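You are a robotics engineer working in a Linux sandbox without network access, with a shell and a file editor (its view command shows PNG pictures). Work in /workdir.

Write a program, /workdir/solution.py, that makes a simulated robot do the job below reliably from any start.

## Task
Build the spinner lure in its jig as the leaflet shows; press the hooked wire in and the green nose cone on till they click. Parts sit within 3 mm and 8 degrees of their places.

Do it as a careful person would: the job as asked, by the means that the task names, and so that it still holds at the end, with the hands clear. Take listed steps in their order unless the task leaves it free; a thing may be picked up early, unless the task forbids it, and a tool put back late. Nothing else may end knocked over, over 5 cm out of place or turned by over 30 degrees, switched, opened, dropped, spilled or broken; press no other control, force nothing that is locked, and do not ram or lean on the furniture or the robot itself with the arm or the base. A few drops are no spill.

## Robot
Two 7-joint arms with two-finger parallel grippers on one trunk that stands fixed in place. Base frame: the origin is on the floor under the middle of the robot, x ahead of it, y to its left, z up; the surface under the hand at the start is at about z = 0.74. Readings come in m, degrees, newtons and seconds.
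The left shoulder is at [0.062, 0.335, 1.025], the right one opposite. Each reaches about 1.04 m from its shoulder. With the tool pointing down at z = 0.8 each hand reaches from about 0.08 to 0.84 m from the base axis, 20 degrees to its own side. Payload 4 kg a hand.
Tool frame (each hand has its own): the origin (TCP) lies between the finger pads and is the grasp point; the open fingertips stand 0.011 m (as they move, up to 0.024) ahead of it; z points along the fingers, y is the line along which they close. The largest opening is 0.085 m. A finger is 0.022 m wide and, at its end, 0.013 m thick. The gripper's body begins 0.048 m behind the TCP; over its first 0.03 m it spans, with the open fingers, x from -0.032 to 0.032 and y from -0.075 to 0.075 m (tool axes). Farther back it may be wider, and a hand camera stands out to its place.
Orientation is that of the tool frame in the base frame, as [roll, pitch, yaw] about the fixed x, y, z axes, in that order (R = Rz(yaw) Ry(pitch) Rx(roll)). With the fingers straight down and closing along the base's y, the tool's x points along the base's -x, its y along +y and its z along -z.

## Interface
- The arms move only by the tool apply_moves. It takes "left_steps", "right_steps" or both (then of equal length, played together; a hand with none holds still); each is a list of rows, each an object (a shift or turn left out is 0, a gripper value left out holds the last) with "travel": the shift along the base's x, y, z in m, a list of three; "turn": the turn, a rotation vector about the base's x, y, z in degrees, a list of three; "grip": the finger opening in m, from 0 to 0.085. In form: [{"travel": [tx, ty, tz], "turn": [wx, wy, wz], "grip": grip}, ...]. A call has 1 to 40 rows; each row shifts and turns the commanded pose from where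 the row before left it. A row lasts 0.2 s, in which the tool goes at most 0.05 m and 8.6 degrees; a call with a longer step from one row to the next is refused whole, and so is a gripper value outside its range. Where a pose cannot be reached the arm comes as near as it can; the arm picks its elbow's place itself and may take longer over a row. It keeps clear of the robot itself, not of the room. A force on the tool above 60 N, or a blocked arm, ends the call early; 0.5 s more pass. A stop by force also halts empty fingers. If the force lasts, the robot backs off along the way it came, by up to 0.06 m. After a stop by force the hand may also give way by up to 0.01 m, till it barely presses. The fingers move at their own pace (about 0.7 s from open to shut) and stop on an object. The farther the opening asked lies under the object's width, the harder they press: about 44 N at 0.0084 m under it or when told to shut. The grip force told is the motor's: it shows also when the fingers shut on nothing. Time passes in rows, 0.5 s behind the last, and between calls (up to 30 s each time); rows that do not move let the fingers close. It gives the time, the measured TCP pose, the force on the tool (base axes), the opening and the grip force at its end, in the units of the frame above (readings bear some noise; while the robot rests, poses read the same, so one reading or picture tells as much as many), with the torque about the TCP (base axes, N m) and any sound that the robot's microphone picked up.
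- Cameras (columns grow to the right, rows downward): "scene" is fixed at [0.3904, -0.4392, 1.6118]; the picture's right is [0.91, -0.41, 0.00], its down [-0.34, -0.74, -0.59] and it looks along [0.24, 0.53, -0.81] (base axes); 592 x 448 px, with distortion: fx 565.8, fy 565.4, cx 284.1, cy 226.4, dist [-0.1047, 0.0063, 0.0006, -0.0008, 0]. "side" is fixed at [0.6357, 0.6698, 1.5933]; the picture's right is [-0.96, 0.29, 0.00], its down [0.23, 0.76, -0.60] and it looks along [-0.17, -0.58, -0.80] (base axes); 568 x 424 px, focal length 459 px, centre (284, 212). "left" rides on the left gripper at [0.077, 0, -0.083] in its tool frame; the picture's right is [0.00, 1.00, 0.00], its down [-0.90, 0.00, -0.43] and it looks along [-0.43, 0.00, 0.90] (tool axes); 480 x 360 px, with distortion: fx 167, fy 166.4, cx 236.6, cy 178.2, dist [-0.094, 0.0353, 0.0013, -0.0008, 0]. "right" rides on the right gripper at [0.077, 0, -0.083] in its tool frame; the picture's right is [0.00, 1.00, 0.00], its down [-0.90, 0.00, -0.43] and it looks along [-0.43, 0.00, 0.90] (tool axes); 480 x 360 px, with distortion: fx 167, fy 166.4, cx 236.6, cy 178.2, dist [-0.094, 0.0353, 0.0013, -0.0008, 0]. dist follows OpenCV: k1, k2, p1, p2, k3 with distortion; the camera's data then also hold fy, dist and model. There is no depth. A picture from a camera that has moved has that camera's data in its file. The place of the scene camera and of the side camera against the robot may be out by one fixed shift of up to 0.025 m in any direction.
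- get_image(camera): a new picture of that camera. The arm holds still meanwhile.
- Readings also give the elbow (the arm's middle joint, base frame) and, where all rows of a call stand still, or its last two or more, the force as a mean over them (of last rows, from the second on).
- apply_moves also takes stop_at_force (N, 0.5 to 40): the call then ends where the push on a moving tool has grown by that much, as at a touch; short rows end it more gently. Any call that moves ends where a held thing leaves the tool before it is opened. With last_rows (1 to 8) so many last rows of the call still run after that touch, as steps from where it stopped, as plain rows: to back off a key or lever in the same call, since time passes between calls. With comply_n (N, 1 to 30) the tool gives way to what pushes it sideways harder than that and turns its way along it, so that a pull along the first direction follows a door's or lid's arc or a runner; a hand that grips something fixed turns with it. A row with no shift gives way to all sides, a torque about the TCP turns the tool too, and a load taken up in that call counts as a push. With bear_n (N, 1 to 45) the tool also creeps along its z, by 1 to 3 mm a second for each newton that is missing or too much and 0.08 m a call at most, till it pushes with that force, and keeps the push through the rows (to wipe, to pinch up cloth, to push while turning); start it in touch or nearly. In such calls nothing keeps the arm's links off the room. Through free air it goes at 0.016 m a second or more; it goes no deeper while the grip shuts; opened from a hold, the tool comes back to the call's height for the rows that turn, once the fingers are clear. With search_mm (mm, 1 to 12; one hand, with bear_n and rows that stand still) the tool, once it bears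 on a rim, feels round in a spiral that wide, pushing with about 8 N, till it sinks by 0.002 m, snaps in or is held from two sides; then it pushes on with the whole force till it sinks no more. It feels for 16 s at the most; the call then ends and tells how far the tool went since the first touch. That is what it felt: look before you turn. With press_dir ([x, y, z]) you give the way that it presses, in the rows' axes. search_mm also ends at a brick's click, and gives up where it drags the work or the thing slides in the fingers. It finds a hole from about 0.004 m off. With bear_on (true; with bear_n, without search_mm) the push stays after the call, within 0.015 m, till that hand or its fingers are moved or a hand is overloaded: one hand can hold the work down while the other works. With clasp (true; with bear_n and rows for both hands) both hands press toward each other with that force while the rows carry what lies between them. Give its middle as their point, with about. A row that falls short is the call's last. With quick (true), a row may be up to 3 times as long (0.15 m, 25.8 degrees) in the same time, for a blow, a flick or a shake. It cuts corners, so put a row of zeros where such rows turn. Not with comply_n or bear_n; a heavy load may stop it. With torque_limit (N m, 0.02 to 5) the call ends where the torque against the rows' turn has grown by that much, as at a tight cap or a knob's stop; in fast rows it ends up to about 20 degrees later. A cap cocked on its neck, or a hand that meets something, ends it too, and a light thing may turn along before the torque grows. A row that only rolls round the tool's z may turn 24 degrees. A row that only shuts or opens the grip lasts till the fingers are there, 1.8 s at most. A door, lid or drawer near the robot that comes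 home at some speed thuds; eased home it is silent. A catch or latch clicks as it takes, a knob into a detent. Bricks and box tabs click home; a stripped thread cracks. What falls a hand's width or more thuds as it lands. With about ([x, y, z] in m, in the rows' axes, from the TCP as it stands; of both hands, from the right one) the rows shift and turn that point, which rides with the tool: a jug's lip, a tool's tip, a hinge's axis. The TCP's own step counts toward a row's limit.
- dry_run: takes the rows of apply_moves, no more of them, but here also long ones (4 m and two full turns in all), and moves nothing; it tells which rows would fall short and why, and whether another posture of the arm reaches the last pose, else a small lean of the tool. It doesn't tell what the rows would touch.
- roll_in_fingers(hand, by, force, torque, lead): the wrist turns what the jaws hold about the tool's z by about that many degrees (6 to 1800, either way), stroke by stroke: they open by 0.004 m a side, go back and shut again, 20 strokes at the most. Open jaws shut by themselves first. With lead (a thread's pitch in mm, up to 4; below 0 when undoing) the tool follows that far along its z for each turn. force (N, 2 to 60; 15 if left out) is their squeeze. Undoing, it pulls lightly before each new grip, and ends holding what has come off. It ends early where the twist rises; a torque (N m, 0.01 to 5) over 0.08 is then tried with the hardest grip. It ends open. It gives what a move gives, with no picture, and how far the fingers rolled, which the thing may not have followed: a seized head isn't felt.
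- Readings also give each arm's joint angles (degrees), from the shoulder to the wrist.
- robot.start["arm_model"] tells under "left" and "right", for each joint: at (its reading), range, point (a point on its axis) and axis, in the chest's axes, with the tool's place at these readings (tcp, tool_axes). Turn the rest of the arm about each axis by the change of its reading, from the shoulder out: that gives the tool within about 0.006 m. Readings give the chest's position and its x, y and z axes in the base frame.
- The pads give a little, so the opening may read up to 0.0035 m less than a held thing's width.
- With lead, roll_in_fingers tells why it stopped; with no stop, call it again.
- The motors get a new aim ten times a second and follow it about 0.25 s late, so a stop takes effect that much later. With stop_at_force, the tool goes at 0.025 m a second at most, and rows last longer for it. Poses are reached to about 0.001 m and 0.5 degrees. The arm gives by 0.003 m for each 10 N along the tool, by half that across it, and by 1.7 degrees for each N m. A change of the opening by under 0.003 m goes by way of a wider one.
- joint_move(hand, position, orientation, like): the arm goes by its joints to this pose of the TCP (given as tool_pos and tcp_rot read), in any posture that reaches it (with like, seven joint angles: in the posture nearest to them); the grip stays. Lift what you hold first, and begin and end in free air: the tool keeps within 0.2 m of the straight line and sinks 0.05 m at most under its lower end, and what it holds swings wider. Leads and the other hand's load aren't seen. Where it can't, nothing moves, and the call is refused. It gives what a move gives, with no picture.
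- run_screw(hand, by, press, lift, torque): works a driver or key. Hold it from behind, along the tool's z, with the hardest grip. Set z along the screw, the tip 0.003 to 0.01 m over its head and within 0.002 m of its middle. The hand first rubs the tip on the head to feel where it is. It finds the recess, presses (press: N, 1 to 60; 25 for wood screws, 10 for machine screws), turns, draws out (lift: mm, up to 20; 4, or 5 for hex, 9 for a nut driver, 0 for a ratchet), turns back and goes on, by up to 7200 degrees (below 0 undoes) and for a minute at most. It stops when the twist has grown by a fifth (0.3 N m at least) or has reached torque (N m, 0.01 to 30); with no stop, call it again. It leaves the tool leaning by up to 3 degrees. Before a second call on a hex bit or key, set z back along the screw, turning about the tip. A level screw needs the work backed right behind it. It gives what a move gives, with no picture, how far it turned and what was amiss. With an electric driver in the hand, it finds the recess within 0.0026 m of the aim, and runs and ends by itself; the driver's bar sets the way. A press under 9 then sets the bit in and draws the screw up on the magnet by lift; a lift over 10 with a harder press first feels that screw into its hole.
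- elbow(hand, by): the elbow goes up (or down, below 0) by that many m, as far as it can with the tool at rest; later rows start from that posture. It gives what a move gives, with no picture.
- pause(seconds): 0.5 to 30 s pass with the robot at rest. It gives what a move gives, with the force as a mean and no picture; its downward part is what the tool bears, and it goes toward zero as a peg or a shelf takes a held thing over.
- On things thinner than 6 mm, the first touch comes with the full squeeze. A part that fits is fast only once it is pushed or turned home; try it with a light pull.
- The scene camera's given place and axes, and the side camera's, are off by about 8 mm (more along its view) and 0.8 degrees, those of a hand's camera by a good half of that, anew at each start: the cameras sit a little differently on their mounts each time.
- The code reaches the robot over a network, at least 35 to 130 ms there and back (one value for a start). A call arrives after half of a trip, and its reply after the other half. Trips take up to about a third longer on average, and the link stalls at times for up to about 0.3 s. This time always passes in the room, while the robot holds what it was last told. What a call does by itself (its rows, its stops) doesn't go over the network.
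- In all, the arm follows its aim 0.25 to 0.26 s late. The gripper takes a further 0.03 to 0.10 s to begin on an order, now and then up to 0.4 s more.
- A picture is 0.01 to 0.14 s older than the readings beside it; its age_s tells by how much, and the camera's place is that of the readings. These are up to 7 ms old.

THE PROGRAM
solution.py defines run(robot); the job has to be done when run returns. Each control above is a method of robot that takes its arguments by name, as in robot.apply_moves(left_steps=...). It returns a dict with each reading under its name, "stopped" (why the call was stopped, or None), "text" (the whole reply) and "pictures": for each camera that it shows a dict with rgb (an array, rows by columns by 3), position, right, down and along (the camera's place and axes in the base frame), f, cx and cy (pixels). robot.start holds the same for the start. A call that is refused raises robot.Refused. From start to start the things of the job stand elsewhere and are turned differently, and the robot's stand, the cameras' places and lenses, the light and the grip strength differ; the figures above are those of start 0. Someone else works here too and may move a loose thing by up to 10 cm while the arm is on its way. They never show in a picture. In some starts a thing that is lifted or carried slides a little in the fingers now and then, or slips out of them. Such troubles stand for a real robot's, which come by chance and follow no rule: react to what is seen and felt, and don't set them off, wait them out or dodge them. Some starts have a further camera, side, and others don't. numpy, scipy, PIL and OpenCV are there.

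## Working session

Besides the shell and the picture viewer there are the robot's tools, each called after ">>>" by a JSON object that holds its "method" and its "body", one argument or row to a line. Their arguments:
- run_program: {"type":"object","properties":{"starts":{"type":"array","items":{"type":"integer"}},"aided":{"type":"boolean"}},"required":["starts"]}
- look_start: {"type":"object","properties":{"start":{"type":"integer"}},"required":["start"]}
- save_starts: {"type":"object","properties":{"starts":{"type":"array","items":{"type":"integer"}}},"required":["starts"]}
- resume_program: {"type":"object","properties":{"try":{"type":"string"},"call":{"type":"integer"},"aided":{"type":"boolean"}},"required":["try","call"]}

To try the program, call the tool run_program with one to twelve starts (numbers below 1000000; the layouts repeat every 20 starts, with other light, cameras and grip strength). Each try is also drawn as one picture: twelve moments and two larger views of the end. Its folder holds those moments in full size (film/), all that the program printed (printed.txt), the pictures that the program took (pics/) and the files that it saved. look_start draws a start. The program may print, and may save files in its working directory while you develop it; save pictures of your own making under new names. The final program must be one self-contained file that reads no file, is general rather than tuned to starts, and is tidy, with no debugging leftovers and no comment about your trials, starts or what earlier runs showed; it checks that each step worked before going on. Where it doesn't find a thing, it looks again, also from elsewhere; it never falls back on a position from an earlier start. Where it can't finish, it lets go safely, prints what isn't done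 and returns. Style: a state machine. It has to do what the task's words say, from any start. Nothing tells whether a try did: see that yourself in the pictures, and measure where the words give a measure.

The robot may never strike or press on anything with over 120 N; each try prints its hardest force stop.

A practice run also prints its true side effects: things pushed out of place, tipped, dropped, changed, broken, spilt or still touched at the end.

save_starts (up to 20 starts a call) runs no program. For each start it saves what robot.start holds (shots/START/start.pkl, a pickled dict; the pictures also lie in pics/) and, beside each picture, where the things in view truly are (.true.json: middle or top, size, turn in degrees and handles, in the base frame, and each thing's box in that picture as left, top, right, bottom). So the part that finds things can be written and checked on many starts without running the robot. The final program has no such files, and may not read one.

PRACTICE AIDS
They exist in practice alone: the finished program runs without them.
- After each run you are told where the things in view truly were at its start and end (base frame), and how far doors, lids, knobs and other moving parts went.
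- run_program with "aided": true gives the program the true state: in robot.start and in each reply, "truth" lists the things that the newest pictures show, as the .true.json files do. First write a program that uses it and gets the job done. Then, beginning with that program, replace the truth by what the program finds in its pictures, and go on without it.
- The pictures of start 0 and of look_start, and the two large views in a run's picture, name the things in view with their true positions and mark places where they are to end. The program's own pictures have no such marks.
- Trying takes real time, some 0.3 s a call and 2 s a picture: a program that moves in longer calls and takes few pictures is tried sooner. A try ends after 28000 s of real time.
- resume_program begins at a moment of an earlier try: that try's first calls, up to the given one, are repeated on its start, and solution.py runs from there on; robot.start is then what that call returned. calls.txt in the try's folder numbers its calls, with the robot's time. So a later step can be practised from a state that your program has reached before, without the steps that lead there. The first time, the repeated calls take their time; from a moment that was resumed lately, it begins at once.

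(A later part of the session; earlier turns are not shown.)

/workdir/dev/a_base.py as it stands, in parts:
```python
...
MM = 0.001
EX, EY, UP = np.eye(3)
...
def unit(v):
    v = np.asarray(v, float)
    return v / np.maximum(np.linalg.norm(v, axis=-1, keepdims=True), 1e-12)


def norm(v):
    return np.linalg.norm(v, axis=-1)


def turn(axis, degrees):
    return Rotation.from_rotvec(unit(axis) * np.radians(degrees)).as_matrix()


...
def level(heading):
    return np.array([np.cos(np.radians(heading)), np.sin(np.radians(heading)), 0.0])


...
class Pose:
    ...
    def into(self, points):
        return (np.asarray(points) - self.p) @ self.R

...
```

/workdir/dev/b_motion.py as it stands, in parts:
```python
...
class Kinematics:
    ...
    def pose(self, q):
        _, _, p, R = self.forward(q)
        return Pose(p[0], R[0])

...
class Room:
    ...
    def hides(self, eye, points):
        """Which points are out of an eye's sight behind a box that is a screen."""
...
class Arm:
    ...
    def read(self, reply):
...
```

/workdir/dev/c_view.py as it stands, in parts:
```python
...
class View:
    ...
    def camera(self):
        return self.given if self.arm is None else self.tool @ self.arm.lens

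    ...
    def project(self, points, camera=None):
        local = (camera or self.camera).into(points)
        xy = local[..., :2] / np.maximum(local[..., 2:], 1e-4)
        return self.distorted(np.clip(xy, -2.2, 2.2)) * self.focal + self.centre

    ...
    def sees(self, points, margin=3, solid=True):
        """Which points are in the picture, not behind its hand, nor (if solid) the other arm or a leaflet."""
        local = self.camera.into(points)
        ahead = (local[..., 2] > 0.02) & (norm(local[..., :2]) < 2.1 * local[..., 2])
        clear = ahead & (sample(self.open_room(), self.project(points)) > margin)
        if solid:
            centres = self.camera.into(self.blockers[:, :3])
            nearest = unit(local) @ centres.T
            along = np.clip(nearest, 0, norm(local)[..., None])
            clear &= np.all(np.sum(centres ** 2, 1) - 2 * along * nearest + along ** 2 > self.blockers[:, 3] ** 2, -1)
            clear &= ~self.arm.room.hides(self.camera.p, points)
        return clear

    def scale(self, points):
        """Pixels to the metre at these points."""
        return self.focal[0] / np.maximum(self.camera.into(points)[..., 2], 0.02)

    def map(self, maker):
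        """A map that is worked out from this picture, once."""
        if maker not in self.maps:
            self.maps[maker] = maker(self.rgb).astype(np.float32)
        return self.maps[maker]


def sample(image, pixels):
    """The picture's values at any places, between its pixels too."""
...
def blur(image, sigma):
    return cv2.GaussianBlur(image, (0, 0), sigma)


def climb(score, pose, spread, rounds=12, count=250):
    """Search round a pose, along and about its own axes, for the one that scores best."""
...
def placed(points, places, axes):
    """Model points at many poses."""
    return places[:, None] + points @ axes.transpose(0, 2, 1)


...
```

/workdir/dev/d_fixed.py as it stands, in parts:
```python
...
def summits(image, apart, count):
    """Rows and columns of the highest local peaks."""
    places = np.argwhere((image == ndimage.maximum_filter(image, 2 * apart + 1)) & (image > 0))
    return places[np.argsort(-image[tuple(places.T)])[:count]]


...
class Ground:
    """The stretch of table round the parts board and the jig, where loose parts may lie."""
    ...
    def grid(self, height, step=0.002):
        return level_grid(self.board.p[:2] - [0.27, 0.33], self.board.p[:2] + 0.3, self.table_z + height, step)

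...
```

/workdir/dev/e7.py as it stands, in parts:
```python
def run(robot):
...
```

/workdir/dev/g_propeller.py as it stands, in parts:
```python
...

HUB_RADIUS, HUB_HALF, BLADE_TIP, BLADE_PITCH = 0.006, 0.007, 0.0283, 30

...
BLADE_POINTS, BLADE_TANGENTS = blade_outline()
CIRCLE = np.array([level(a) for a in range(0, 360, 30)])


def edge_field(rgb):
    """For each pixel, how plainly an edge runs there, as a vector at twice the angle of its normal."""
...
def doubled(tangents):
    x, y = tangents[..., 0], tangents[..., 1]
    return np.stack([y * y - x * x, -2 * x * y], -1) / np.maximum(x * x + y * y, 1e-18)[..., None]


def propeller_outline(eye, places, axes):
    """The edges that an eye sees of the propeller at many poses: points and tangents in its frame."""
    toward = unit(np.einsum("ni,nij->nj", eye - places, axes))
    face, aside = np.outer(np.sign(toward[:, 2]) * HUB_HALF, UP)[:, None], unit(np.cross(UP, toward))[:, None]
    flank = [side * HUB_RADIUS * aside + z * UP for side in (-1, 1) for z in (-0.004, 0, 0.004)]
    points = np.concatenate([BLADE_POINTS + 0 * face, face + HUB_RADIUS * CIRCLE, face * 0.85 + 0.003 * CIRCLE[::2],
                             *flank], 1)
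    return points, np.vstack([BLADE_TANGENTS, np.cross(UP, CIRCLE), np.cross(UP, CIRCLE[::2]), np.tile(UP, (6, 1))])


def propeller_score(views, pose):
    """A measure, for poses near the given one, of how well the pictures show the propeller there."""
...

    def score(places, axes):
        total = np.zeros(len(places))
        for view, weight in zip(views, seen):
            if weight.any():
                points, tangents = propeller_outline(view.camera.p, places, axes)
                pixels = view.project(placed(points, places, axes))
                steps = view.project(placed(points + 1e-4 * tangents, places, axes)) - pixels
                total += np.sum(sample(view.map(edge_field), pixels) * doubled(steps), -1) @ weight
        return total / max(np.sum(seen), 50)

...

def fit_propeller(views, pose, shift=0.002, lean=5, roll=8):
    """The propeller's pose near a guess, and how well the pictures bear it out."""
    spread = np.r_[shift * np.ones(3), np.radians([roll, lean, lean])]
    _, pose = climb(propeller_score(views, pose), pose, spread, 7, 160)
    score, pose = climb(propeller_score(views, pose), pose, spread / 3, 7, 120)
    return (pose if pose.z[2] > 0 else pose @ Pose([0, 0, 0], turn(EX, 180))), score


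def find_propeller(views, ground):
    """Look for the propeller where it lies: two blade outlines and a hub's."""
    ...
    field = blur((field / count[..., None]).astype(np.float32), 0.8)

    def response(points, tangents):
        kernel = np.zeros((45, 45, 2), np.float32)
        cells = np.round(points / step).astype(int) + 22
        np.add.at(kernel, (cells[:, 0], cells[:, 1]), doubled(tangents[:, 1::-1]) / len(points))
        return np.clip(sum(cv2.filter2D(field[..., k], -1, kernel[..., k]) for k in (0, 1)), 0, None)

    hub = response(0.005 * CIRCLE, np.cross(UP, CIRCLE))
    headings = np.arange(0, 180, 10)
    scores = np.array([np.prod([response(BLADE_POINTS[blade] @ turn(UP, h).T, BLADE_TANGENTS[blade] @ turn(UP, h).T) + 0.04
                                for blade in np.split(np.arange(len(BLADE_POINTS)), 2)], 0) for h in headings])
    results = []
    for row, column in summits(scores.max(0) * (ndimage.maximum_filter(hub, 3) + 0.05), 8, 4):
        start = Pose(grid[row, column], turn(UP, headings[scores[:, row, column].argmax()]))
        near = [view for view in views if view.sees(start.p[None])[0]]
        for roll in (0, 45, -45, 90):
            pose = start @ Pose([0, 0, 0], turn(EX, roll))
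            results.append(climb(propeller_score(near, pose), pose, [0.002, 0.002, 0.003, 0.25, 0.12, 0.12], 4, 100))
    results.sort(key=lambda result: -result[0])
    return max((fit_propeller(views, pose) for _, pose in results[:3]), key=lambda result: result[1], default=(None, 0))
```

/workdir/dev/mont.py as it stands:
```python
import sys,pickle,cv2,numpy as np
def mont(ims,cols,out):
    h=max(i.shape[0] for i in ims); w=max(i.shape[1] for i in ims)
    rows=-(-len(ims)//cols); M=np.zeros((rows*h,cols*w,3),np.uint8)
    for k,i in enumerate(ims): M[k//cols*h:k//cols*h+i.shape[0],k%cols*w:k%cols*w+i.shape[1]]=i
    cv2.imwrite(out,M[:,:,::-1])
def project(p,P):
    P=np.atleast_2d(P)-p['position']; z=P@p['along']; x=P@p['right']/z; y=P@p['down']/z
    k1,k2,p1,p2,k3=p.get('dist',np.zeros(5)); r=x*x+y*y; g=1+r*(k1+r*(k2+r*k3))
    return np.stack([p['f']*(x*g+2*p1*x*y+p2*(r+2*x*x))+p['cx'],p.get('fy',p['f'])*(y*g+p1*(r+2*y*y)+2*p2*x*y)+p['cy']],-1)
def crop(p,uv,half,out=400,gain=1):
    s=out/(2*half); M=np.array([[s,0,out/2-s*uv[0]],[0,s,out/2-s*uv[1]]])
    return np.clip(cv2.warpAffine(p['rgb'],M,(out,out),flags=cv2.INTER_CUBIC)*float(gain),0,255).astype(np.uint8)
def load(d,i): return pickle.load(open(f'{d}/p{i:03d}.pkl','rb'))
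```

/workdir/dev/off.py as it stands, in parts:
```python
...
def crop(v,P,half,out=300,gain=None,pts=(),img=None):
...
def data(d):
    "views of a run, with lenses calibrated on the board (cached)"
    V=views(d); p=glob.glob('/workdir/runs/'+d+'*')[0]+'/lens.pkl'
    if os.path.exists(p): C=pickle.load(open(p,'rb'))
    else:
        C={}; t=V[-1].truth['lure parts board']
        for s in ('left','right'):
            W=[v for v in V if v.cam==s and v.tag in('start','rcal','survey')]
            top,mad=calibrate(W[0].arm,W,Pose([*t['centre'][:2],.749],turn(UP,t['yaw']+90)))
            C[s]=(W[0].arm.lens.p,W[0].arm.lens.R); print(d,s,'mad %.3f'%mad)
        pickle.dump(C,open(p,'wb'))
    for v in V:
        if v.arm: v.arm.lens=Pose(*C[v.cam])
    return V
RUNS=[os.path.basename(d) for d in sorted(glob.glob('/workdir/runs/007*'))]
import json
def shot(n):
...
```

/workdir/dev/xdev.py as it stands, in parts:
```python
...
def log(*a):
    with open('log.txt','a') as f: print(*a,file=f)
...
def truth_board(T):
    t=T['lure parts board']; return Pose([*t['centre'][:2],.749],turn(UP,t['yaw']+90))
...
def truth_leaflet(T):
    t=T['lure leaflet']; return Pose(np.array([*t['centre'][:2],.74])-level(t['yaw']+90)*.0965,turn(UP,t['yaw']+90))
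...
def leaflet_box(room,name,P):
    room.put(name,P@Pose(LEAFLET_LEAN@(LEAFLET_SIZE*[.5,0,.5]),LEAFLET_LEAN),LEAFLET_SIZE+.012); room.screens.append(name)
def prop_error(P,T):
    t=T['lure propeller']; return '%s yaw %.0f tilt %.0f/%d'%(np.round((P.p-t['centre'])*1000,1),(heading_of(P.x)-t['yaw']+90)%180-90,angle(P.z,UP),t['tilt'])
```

View /workdir/v/a.png

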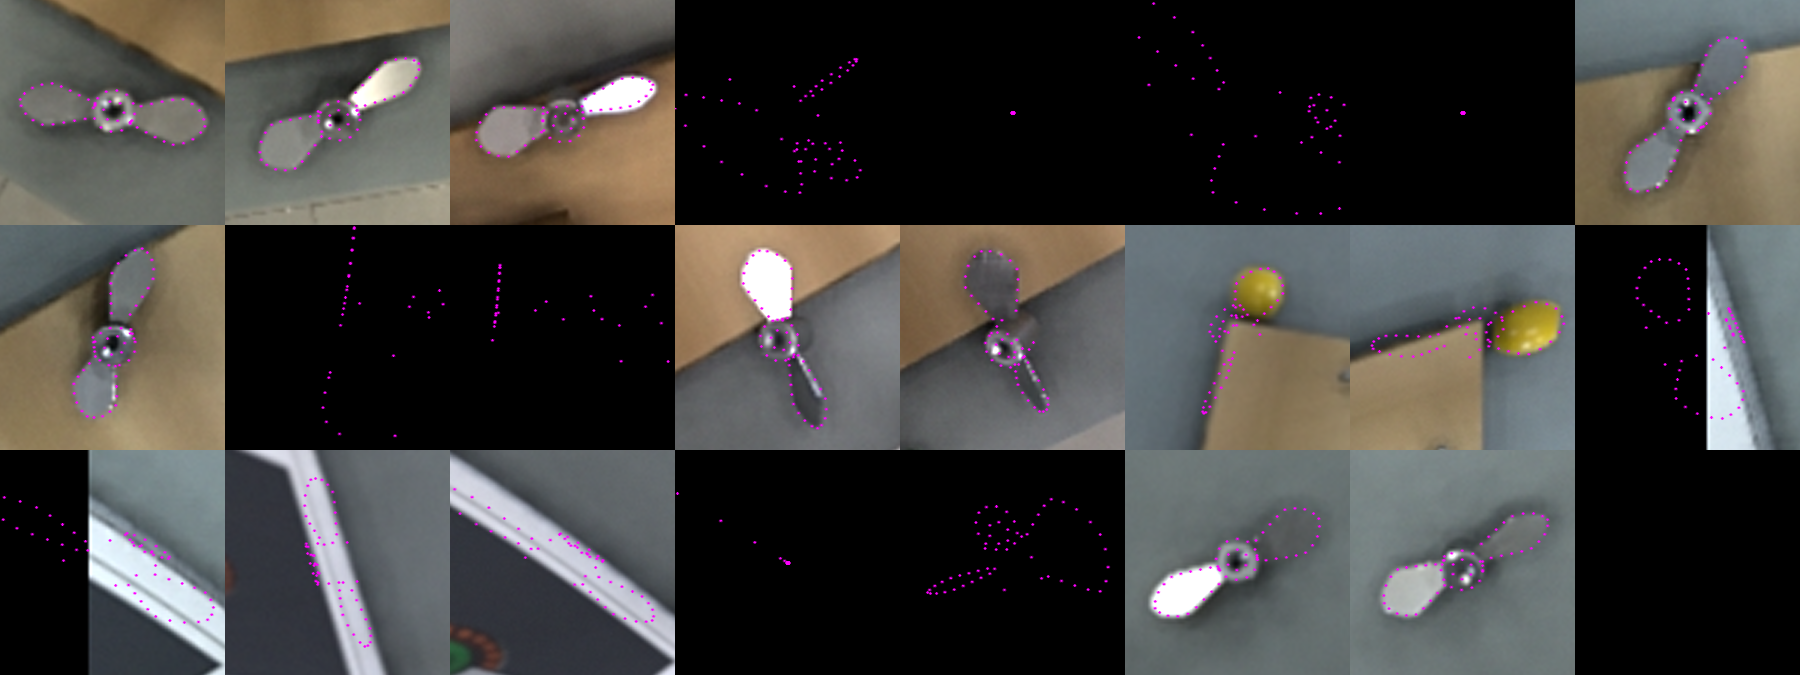

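```bash
cd /workdir/dev; python3 - <<'E'
s=open('off.py').read()
s=s.replace('''    for v in V:
        if v.arm: v.arm.lens=Pose(*C[v.cam])
''','''    for v in V:
        if v.arm:
            v.arm.lens=Pose(*C[v.cam])
            if 'lure leaflet' in V[-1].truth and not v.arm.room.screens: leaflet_box(v.arm.room,'leaflet',truth_leaflet(V[-1].truth))
''')
open('off.py','w').write(s)
E
python3 - <<'E'
exec(open('off.py').read())
n='lure propeller'; ims=[]; D=[]
for r in RUNS:
    V=data(r); C=[v for v in V if v.tag==n]; t=C[-1].truth[n]
    if t['tilt']<2:
        P=Pose(t['centre'],turn(UP,t['yaw'])); 
        _,P=climb(propeller_score(C,P),P,[.0007,.0007,.0005,0,0,.02],8,100); D.append((C,P))
# mean rectified edge response: per model point, best offset along in-plane normal and z
def resp(pts,tan,sel=lambda v,P:True):
    out=[]
    for C,P in D:
        for v in C:
            px=v.project(P.out(pts)); st=v.project(P.out(pts+1e-4*tan))-px
            out.append(np.sum(sample(v.map(edge_field),px)*doubled(st),-1))
    return np.mean(out,0)
half=np.array([(8, 3.6), (11, 4.8), (14, 6), (17, 7.1), (20, 7.8), (23, 6.7), (25.6, 4.9), (27.5, 2.3)])*MM
def model(half,tip,pitch,dz):
    flat=np.vstack([half,(tip,0),half[::-1]*[1,-1]]); b=np.column_stack([flat,0*flat[:,0]])@turn(EX,pitch).T+dz*UP
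    t=unit(np.gradient(b,axis=0)); return np.vstack([b,b*[-1,-1,1]]),np.vstack([t,t*[-1,-1,1]])
for dz in (-.002,-.001,0,.001,.002): print(dz,[ '%.3f'%resp(*model(half,.0283,p,dz)).mean() for p in (20,25,30,35,40)])
for d in (-1,-.5,0,.5,1):
    r=resp(*model(half+[0,d*MM],.0283+d*MM,30,0)).reshape(2,17).mean(0); print(d,np.round((r[:9]+r[::-1][:9])/2,2))
for z in (.007,.006,.005,.004): print(z,['%.1f:%.2f'%(r,resp(z*UP+r*MM*CIRCLE,np.cross(UP,CIRCLE)).mean()) for r in (2,2.5,3,3.5,4,4.5,5,5.5,6,6.5,7)])
E
```

```text
-0.002 ['0.628', '0.644', '0.645', '0.623', '0.569']
-0.001 ['0.665', '0.684', '0.685', '0.661', '0.606']
0 ['0.693', '0.713', '0.714', '0.690', '0.635']
0.001 ['0.700', '0.719', '0.722', '0.700', '0.645']
0.002 ['0.688', '0.707', '0.711', '0.688', '0.632']
-1 [0.26 0.45 0.65 0.64 0.62 0.59 0.62 0.57 0.47]
-0.5 [0.45 0.65 0.74 0.73 0.7  0.68 0.68 0.63 0.64]
0 [0.58 0.75 0.79 0.78 0.72 0.73 0.69 0.67 0.69]
0.5 [0.64 0.78 0.79 0.76 0.69 0.71 0.67 0.68 0.66]
1 [0.65 0.74 0.72 0.68 0.59 0.64 0.62 0.65 0.54]
0.007 ['2.0:0.36', '2.5:0.37', '3.0:0.34', '3.5:0.34', '4.0:0.36', '4.5:0.35', '5.0:0.39', '5.5:0.47', '6.0:0.54', '6.5:0.55', '7.0:0.45']
0.006 ['2.0:0.44', '2.5:0.43', '3.0:0.38', '3.5:0.33', '4.0:0.32', '4.5:0.30', '5.0:0.36', '5.5:0.47', '6.0:0.56', '6.5:0.57', '7.0:0.47']
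0.005 ['2.0:0.50', '2.5:0.47', '3.0:0.41', '3.5:0.33', '4.0:0.26', '4.5:0.25', '5.0:0.33', '5.5:0.46', '6.0:0.56', '6.5:0.56', '7.0:0.47']
0.004 ['2.0:0.52', '2.5:0.51', '3.0:0.42', '3.5:0.31', '4.0:0.22', '4.5:0.20', '5.0:0.31', '5.5:0.46', '6.0:0.55', '6.5:0.55', '7.0:0.45']
```

```bash
cd /workdir/dev; python3 - <<'E'
s=open('g_propeller.py').read()
s=s.replace("0.0283, 30","0.0283, 28").replace("(8, 3.6), (11, 4.8), (14, 6),","(8, 4.2), (11, 5.2), (14, 6.2),")
s=s.replace("face * 0.85 + 0.003 * CIRCLE[::2]","face * 0.65 + 0.0023 * CIRCLE[::2]")
s=s.replace('''CIRCLE = np.array([level(a) for a in range(0, 360, 30)])
''','''CIRCLE = np.array([level(a) for a in range(0, 360, 30)])
SECTIONS = np.eye(8)[[0] * 6 + [1] * 5 + [2] * 6 + [3] * 6 + [4] * 5 + [5] * 6
                     + [6, 6, 7, 7, 7, 6] * 2 + [6, 7, 7] * 2 + [7] * 6]
''')
old=s[s.index("    def score(places, axes):"):s.index("def fit_propeller")]
new='''    weights = np.sum(seen, 0) @ SECTIONS + 1

    def score(places, axes):
        total = np.zeros((len(places), len(weights)))
        for view, weight in zip(views, seen):
            if weight.any():
                points, tangents = propeller_outline(view.camera.p, places, axes)
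                pixels = view.project(placed(points, places, axes))
                steps = view.project(placed(points + 1e-4 * tangents, places, axes)) - pixels
                total += np.sum(sample(view.map(edge_field), pixels) * doubled(steps), -1) * weight @ SECTIONS
        return np.exp(np.log(np.maximum((total + 0.2) / weights, -0.1) + 0.15).mean(1)) - 0.15

    return score


'''
s=s.replace("\n"+old,new)
old=s[s.index("    hub = response("):s.index("        start = Pose(grid[row")]
new='''    points, tangents = propeller_outline(UP, np.zeros((1, 3)), np.eye(3)[None])
    headings = np.arange(0, 180, 10)
    scores = np.array([np.prod([response(points[0, section] @ turn(UP, h).T, tangents[section] @ turn(UP, h).T) + 0.04
                                for section in SECTIONS.T > 0], 0) for h in headings])
    results = []
    for row, column in summits(scores.max(0), 8, 4):
'''
s=s.replace(old,new)
open('g_propeller.py','w').write(s)
E
cat > t_prop.txt <<'E'
exec(open('off.py').read())
n='lure propeller'; ims=[]
for r in RUNS:
    V=data(r); S=[v for v in V if v.tag=='survey']; C=[v for v in V if v.tag==n]; T=S[-1].truth
    G=Ground(truth_board(T),.74); t=time.time(); P,sc=find_propeller(S,G); t1=time.time()-t
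    Q,s2=fit_propeller(C+S,P); Q1,s1=fit_propeller(C[:1],P)
    print(r,'%.2f'%sc,prop_error(P,T),'%.1fs'%t1,'| %.2f'%s2,prop_error(Q,C[-1].truth),'| %.2f'%s1,prop_error(Q1,C[-1].truth))
E
python3 t_prop.txt
```

```text
007_start20 0.54 [-0.5  0.7  0.3] yaw -1 tilt 4/0 12.6s | 0.64 [-0.5  0.4  0. ] yaw -1 tilt 2/0 | 0.73 [-0.4  0.3 -0.6] yaw -0 tilt 4/0
007_start22 0.67 [ 0.   0.3 -0. ] yaw -0 tilt 6/0 13.2s | 0.68 [-0.1  0.3  0.3] yaw -1 tilt 5/0 | 0.72 [-1.8  0.5 -4. ] yaw -3 tilt 9/0
007_start23 0.51 [  96.9 -391.1  -10.4] yaw -57 tilt 52/0 12.1s | 0.52 [  96.5 -392.9  -12.3] yaw -56 tilt 52/0 | 0.20 [  96.9 -391.1  -10.4] yaw -57 tilt 52/0
007_start25 0.47 [ -22.8 -124.    -1.4] yaw 5 tilt 54/85 12.6s | 0.39 [ 17.4 -83.8  -1.7] yaw 9 tilt 61/85 | 0.46 [ 20.1 -86.7  -4.9] yaw 7 tilt 62/85
007_start27 0.57 [-0.   0.2  0.9] yaw -0 tilt 9/0 12.6s | 0.62 [-0.1  0.4  0.4] yaw -0 tilt 4/0 | 0.68 [ 0.   0.4 -1. ] yaw -0 tilt 7/0
007_start28 0.48 [  5.2 -49.2   1.2] yaw 61 tilt 86/34 12.1s | 0.46 [  5.1 -49.5   0.8] yaw 62 tilt 88/34 | 0.47 [  6.3 -49.    1.2] yaw 59 tilt 85/34
007_start29 0.63 [ 0.7  0.8 -0.6] yaw -1 tilt 31/31 12.2s | 0.63 [ 0.7  0.4 -0.6] yaw 0 tilt 26/31 | 0.72 [ 0.8  0.2 -1.4] yaw 1 tilt 25/31
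007_start31 0.48 [ -94.6 -270.7    1.4] yaw 7 tilt 50/0 11.4s | 0.46 [ -91.3 -273.7   -1.9] yaw -1 tilt 53/0 | 0.37 [ -92.4 -266.4   -3.3] yaw 4 tilt 31/0
007_start34 0.48 [  46.  -130.9   -3.9] yaw -90 tilt 56/31 11.6s | 0.38 [  47.1 -136.    -8.7] yaw -84 tilt 61/31 | 0.47 [  45.2 -132.1   -2.4] yaw -82 tilt 52/31
007_start36 0.52 [ 0.8 -1.3 -1.5] yaw -3 tilt 14/0 12.0s | 0.58 [-0.1 -0.3 -0.3] yaw 0 tilt 6/0 | 0.71 [-0.4 -0.4  1.2] yaw -1 tilt 10/0
007_start38 0.53 [ -34.  -451.4   -7.5] yaw 20 tilt 53/0 11.7s | 0.53 [ -33.9 -452.    -8.2] yaw 20 tilt 53/0 | 0.20 [ -34.  -451.4   -7.5] yaw 20 tilt 53/0
007_start39 0.51 [0.1 0.1 1.1] yaw 1 tilt 4/0 11.9s | 0.54 [0.7 0.1 0.5] yaw 0 tilt 3/0 | 0.45 [0.4 0.  3.9] yaw -1 tilt 4/0
```

```bash
cd /workdir/dev; python3 - <<'E'
exec(open('off.py').read())
n='lure propeller'; ims=[]
for r in ['007_start23','007_start25','007_start28','007_start31','007_start34','007_start38']:
    V=data(r); S=[v for v in V if v.tag=='survey']; T=S[-1].truth
    G=Ground(truth_board(T),.74); P,sc=find_propeller(S,G)
    t=T[n]; Q,s2=max((fit_propeller(S,Pose(t['centre'],turn(UP,t['yaw'])@turn(EX,a))) for a in {t['tilt'],-t['tilt']}),key=lambda z:z[1]); print(r,sc,s2,prop_error(Q,T))
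    W=sorted([v for v in S if v.sees(P.p[None])[0]],key=lambda v:-v.scale(P.p)); print(len(W))
    for v in (W*2)[:2]: ims.append(crop(v,P.p,.05,200,pts=[P.out(propeller_outline(v.camera.p,P.p[None],P.R[None])[0][0])]))
mont(ims,6,'../v/a.png')
E
```

```text
007_start23 0.514558735989219 0.4837219370042829 [-0.7  0.7  1.1] yaw 1 tilt 5/0
2
007_start25 0.4741659288735547 0.4436303920433158 [-0.5  2.2  2. ] yaw 1 tilt 74/85
2
007_start28 0.47869285125901384 0.44419234028733046 [-1.1 -1.  -2. ] yaw -0 tilt 34/34
5
007_start31 0.47991983398889837 0.5186779434546441 [-0.  -0.2 -1.3] yaw 1 tilt 4/0
2
007_start34 0.48181783156550495 0.4000784290973436 [-0.7 -0.7 -2.5] yaw -0 tilt 17/31
3
007_start38 0.5332420239038852 0.474902598803737 [-0.2  0.6 -0. ] yaw -1 tilt 8/0
2
```

View /workdir/v/a.png

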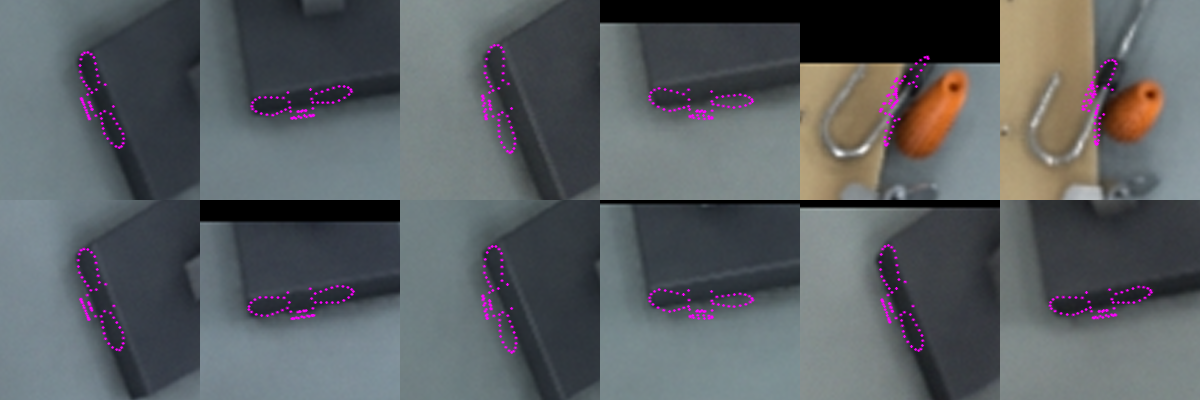

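```bash
cd /workdir/dev; python3 - <<'E'
s=open('g_propeller.py').read()
s=s.replace('''    score, pose = climb(propeller_score(views, pose), pose, spread / 3, 7, 120)
    return (pose if pose.z[2] > 0 else pose @ Pose([0, 0, 0], turn(EX, 180))), score
''','''    _, pose = climb(propeller_score(views, pose), pose, spread / 3, 7, 120)
    return (pose if pose.z[2] > 0 else pose @ Pose([0, 0, 0], turn(EX, 180))), distinctness(views, pose)
''')
s=s.replace('''def fit_propeller(''','''def distinctness(views, pose):
    """How much better the propeller fits at a pose than slid along its blades, as it would on a straight edge."""
    slides = np.array([0, -0.014, -0.007, 0.007, 0.014])
    scores = propeller_score(views, pose)(pose.out(np.outer(slides, EX)), np.tile(pose.R, (5, 1, 1)))
    return scores[0] - scores[1:].mean()


def fit_propeller(''')
s=s.replace('''            results.append(climb(propeller_score(near, pose), pose, [0.002, 0.002, 0.003, 0.25, 0.12, 0.12], 4, 100))
''','''            _, pose = climb(propeller_score(near, pose), pose, [0.002, 0.002, 0.003, 0.25, 0.12, 0.12], 4, 100)
            results.append((distinctness(near, pose), pose))
''')
old=s[s.index("    def response(points"):s.index("    points, tangents = propeller_outline(UP")]
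new='''    rows, columns = field.shape[:2]
    field = np.pad(field, ((22, 22), (22, 22), (0, 0))).transpose(2, 0, 1).copy()

    def response(points, tangents):
        cells = np.round(points[:, :2] / step).astype(int) + 22
        return np.clip(sum(a * field[0, r:r + rows, c:c + columns] + b * field[1, r:r + rows, c:c + columns]
                           for (r, c), (a, b) in zip(cells, doubled(tangents[:, 1::-1]).tolist())) / len(points), 0, 1)

'''
s=s.replace("\n"+old,new)
s=s.replace("    rows, columns = field","    rows, columns = field")
open('g_propeller.py','w').write(s)
s=open('c_view.py').read()
old=s[s.index("        if solid:\n"):s.index("        return clear")]
new='''        if solid:
            spots, centres = local[clear], self.camera.into(self.blockers[:, :3])
            nearest = unit(spots) @ centres.T
            along = np.clip(nearest, 0, norm(spots)[:, None])
            passes = np.sum(centres ** 2, 1) - 2 * along * nearest + along ** 2 > self.blockers[:, 3] ** 2
            clear[clear.copy()] = passes.all(-1) & ~self.arm.room.hides(self.camera.p, points[clear])
'''
s=s.replace(old,new)
open('c_view.py','w').write(s)
E
python3 t_prop.txt; python3 - <<'E'
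exec(open('/workdir/dev/off.py').read())
import cProfile,pstats
V=data('007_start20'); S=[v for v in V if v.tag=='survey']; G=Ground(truth_board(S[-1].truth),.74)
cProfile.run('find_propeller(S,G)','/tmp/p'); pstats.Stats('/tmp/p').sort_stats('tottime').print_stats(8)
E
```

```text
007_start20 0.50 [-0.5  0.7  0.3] yaw -0 tilt 6/0 3.1s | 0.60 [-0.6  0.3  0.1] yaw -0 tilt 2/0 | 0.68 [-0.4  0.3 -0.8] yaw -0 tilt 4/0
007_start22 0.69 [-0.   0.3  0.1] yaw -0 tilt 5/0 3.3s | 0.68 [-0.1  0.3  0.1] yaw -1 tilt 5/0 | 0.65 [-1.6  0.4 -3.5] yaw -3 tilt 9/0
007_start23 0.48 [-0.9  0.7  0.9] yaw 1 tilt 6/0 3.4s | 0.55 [-0.8  0.5  0.2] yaw -0 tilt 3/0 | 0.62 [-0.5  0.5  0.1] yaw -0 tilt 4/0
007_start25 0.20 [ -61.7 -127.    -2.4] yaw 38 tilt 31/85 3.2s | 0.18 [-21.6 -88.7  -4.9] yaw 34 tilt 37/85 | 0.23 [-19.3 -89.5  -8.3] yaw 30 tilt 50/85
007_start27 0.55 [-0.   0.2  0.9] yaw -0 tilt 9/0 3.3s | 0.59 [-0.1  0.4  0.4] yaw -0 tilt 4/0 | 0.63 [ 0.   0.4 -1. ] yaw -0 tilt 7/0
007_start28 0.42 [-0.7 -1.  -1.7] yaw -0 tilt 35/34 3.7s | 0.47 [-1.  -0.5 -1. ] yaw -0 tilt 30/34 | 0.53 [-1.5 -1.  -1.7] yaw -0 tilt 32/34
007_start29 0.63 [ 0.7  0.8 -0.6] yaw -1 tilt 31/31 3.0s | 0.65 [ 0.7  0.4 -0.5] yaw 0 tilt 27/31 | 0.74 [ 0.7  0.1 -1.9] yaw 1 tilt 25/31
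007_start31 0.30 [   5.5 -135.3   -7.8] yaw -87 tilt 39/0 2.8s | 0.23 [   5.8 -132.2   -7.9] yaw -89 tilt 38/0 | 0.30 [   6.5 -135.5  -10.5] yaw -87 tilt 53/0
007_start34 0.27 [-136.   128.6    1.4] yaw -27 tilt 25/31 3.6s | 0.22 [-135.7  129.9    3.2] yaw -22 tilt 25/31 | 0.23 [-137.9  127.1    0.8] yaw -37 tilt 48/31
007_start36 0.52 [ 0.9 -1.2 -1.5] yaw -3 tilt 14/0 3.6s | 0.58 [-0.  -0.3 -0.3] yaw 0 tilt 6/0 | 0.68 [-0.4 -0.4  1.2] yaw -1 tilt 10/0
007_start38 0.47 [-0.1  0.7 -0.1] yaw -1 tilt 8/0 3.5s | 0.46 [-0.2  0.9 -0.1] yaw 0 tilt 3/0 | 0.48 [0.2 1.  1.9] yaw 1 tilt 3/0
007_start39 0.49 [0.1 0.1 1.1] yaw 1 tilt 4/0 3.4s | 0.52 [0.7 0.1 0.5] yaw 0 tilt 3/0 | 0.41 [0.4 0.  3.9] yaw -1 tilt 4/0
Mon Dec 21 08:55:28 2026    /tmp/p

         274005 function calls (274003 primitive calls) in 3.716 seconds

   Ordered by: internal time
   List reduced from 250 to 8 due to restriction <8>

   ncalls  tottime  percall  cumtime  percall filename:lineno(function)
     4284    0.839    0.000    0.839    0.000 {method 'reduce' of 'numpy.ufunc' objects}
     1036    0.311    0.000    0.803    0.001 /workdir/dev/c_view.py:36(project)
     1188    0.310    0.000    0.310    0.000 /workdir/dev/g_propeller.py:96(<genexpr>)
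     1036    0.271    0.000    0.309    0.000 /workdir/dev/c_view.py:28(distorted)
      166    0.219    0.001    0.714    0.004 /workdir/dev/c_view.py:76(sees)
      840    0.177    0.000    0.179    0.000 /workdir/dev/c_view.py:164(placed)
     1680    0.170    0.000    0.170    0.000 /workdir/dev/a_base.py:94(into)
      562    0.133    0.000    0.403    0.001 /workdir/dev/g_propeller.py:38(propeller_outline)
```

```bash
cd /workdir/dev; cat > /tmp/t.py <<'E'
exec(open('off.py').read())
n='lure propeller'; ims=[]
for r in RUNS:
    V=data(r); views_=[v for v in V if v.tag=='survey']; T=views_[-1].truth; ground=Ground(truth_board(T),.74)
    step=.0015; out=[]
    for height in (.008,.012):
      grid = ground.grid(height, step)
      field, count = 0, 0.3
      for view in views_:
        seen = view.sees(grid, 5) * np.clip(view.scale(grid) / 800, 0, 1) ** 2
        field, count = field + seen[..., None] * edge_field(sample(view.rgb, view.project(grid))), count + seen
      field = blur((field / count[..., None]).astype(np.float32), 0.8); f0=field
      rows, columns = field.shape[:2]
      field = np.pad(field, ((22, 22), (22, 22), (0, 0))).transpose(2, 0, 1).copy()
      def response(points, tangents):
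        cells = np.round(points[:, :2] / step).astype(int) + 22
        return np.clip(sum(a * field[0, r:r + rows, c:c + columns] + b * field[1, r:r + rows, c:c + columns] for (r, c), (a, b) in zip(cells, doubled(tangents[:, 1::-1]).tolist())) / len(points), 0, 1)
      points, tangents = propeller_outline(UP, np.zeros((1, 3)), np.eye(3)[None])
      R=np.array([[response(points[0, s] @ turn(UP, h).T, tangents[s] @ turn(UP, h).T) for s in SECTIONS.T > 0] for h in range(0,180,10)])
      def rank(im):
        S=summits(im,8,40); d=norm(grid[tuple(S.T)][:,:2]-T[n]['centre'][:2]); return int(np.argmax(d<.006)) if d.min()<.006 else '-%d'%(d.min()*1000)
      Rm=ndimage.maximum_filter(R,(1,1,3,3))
      out.append((rank(np.prod(R+.04,1).max(0)),rank(blur(np.prod(Rm+.04,1).max(0),1)),rank(blur(np.prod(Rm[:,[1,4,6,7]]+.04,1).max(0),1)),rank(blur(np.prod(Rm+.15,1).max(0),1))))
    print(r,out)
    ims.append(crop(views_[0],T[n]['centre'],.04,10))
E
python3 /tmp/t.py
```

```text
007_start20 [(0, 0, 0, 0), (0, 0, 0, 0)]
007_start22 [(0, 0, 4, 0), (0, 0, 1, 0)]
007_start23 [(2, '-6', '-6', 2), (0, 0, 0, 0)]
007_start25 [(4, 2, 1, 3), (5, 3, 1, 4)]
007_start27 [(0, 0, 0, 2), (0, 0, 1, 1)]
007_start28 [(3, 0, 0, 3), (3, 0, 0, 3)]
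007_start29 [(0, 0, 0, 0), (0, 0, 0, 0)]
007_start31 [(8, 5, 11, 7), (2, 0, 7, 2)]
007_start34 [(5, 0, 0, 1), (5, 0, 0, 2)]
007_start36 [(0, 0, 0, 0), (0, 0, 0, 0)]
007_start38 [(2, 2, 2, 4), (2, 2, 1, 2)]
007_start39 [(2, 0, 0, 1), (2, 0, 0, 3)]
```

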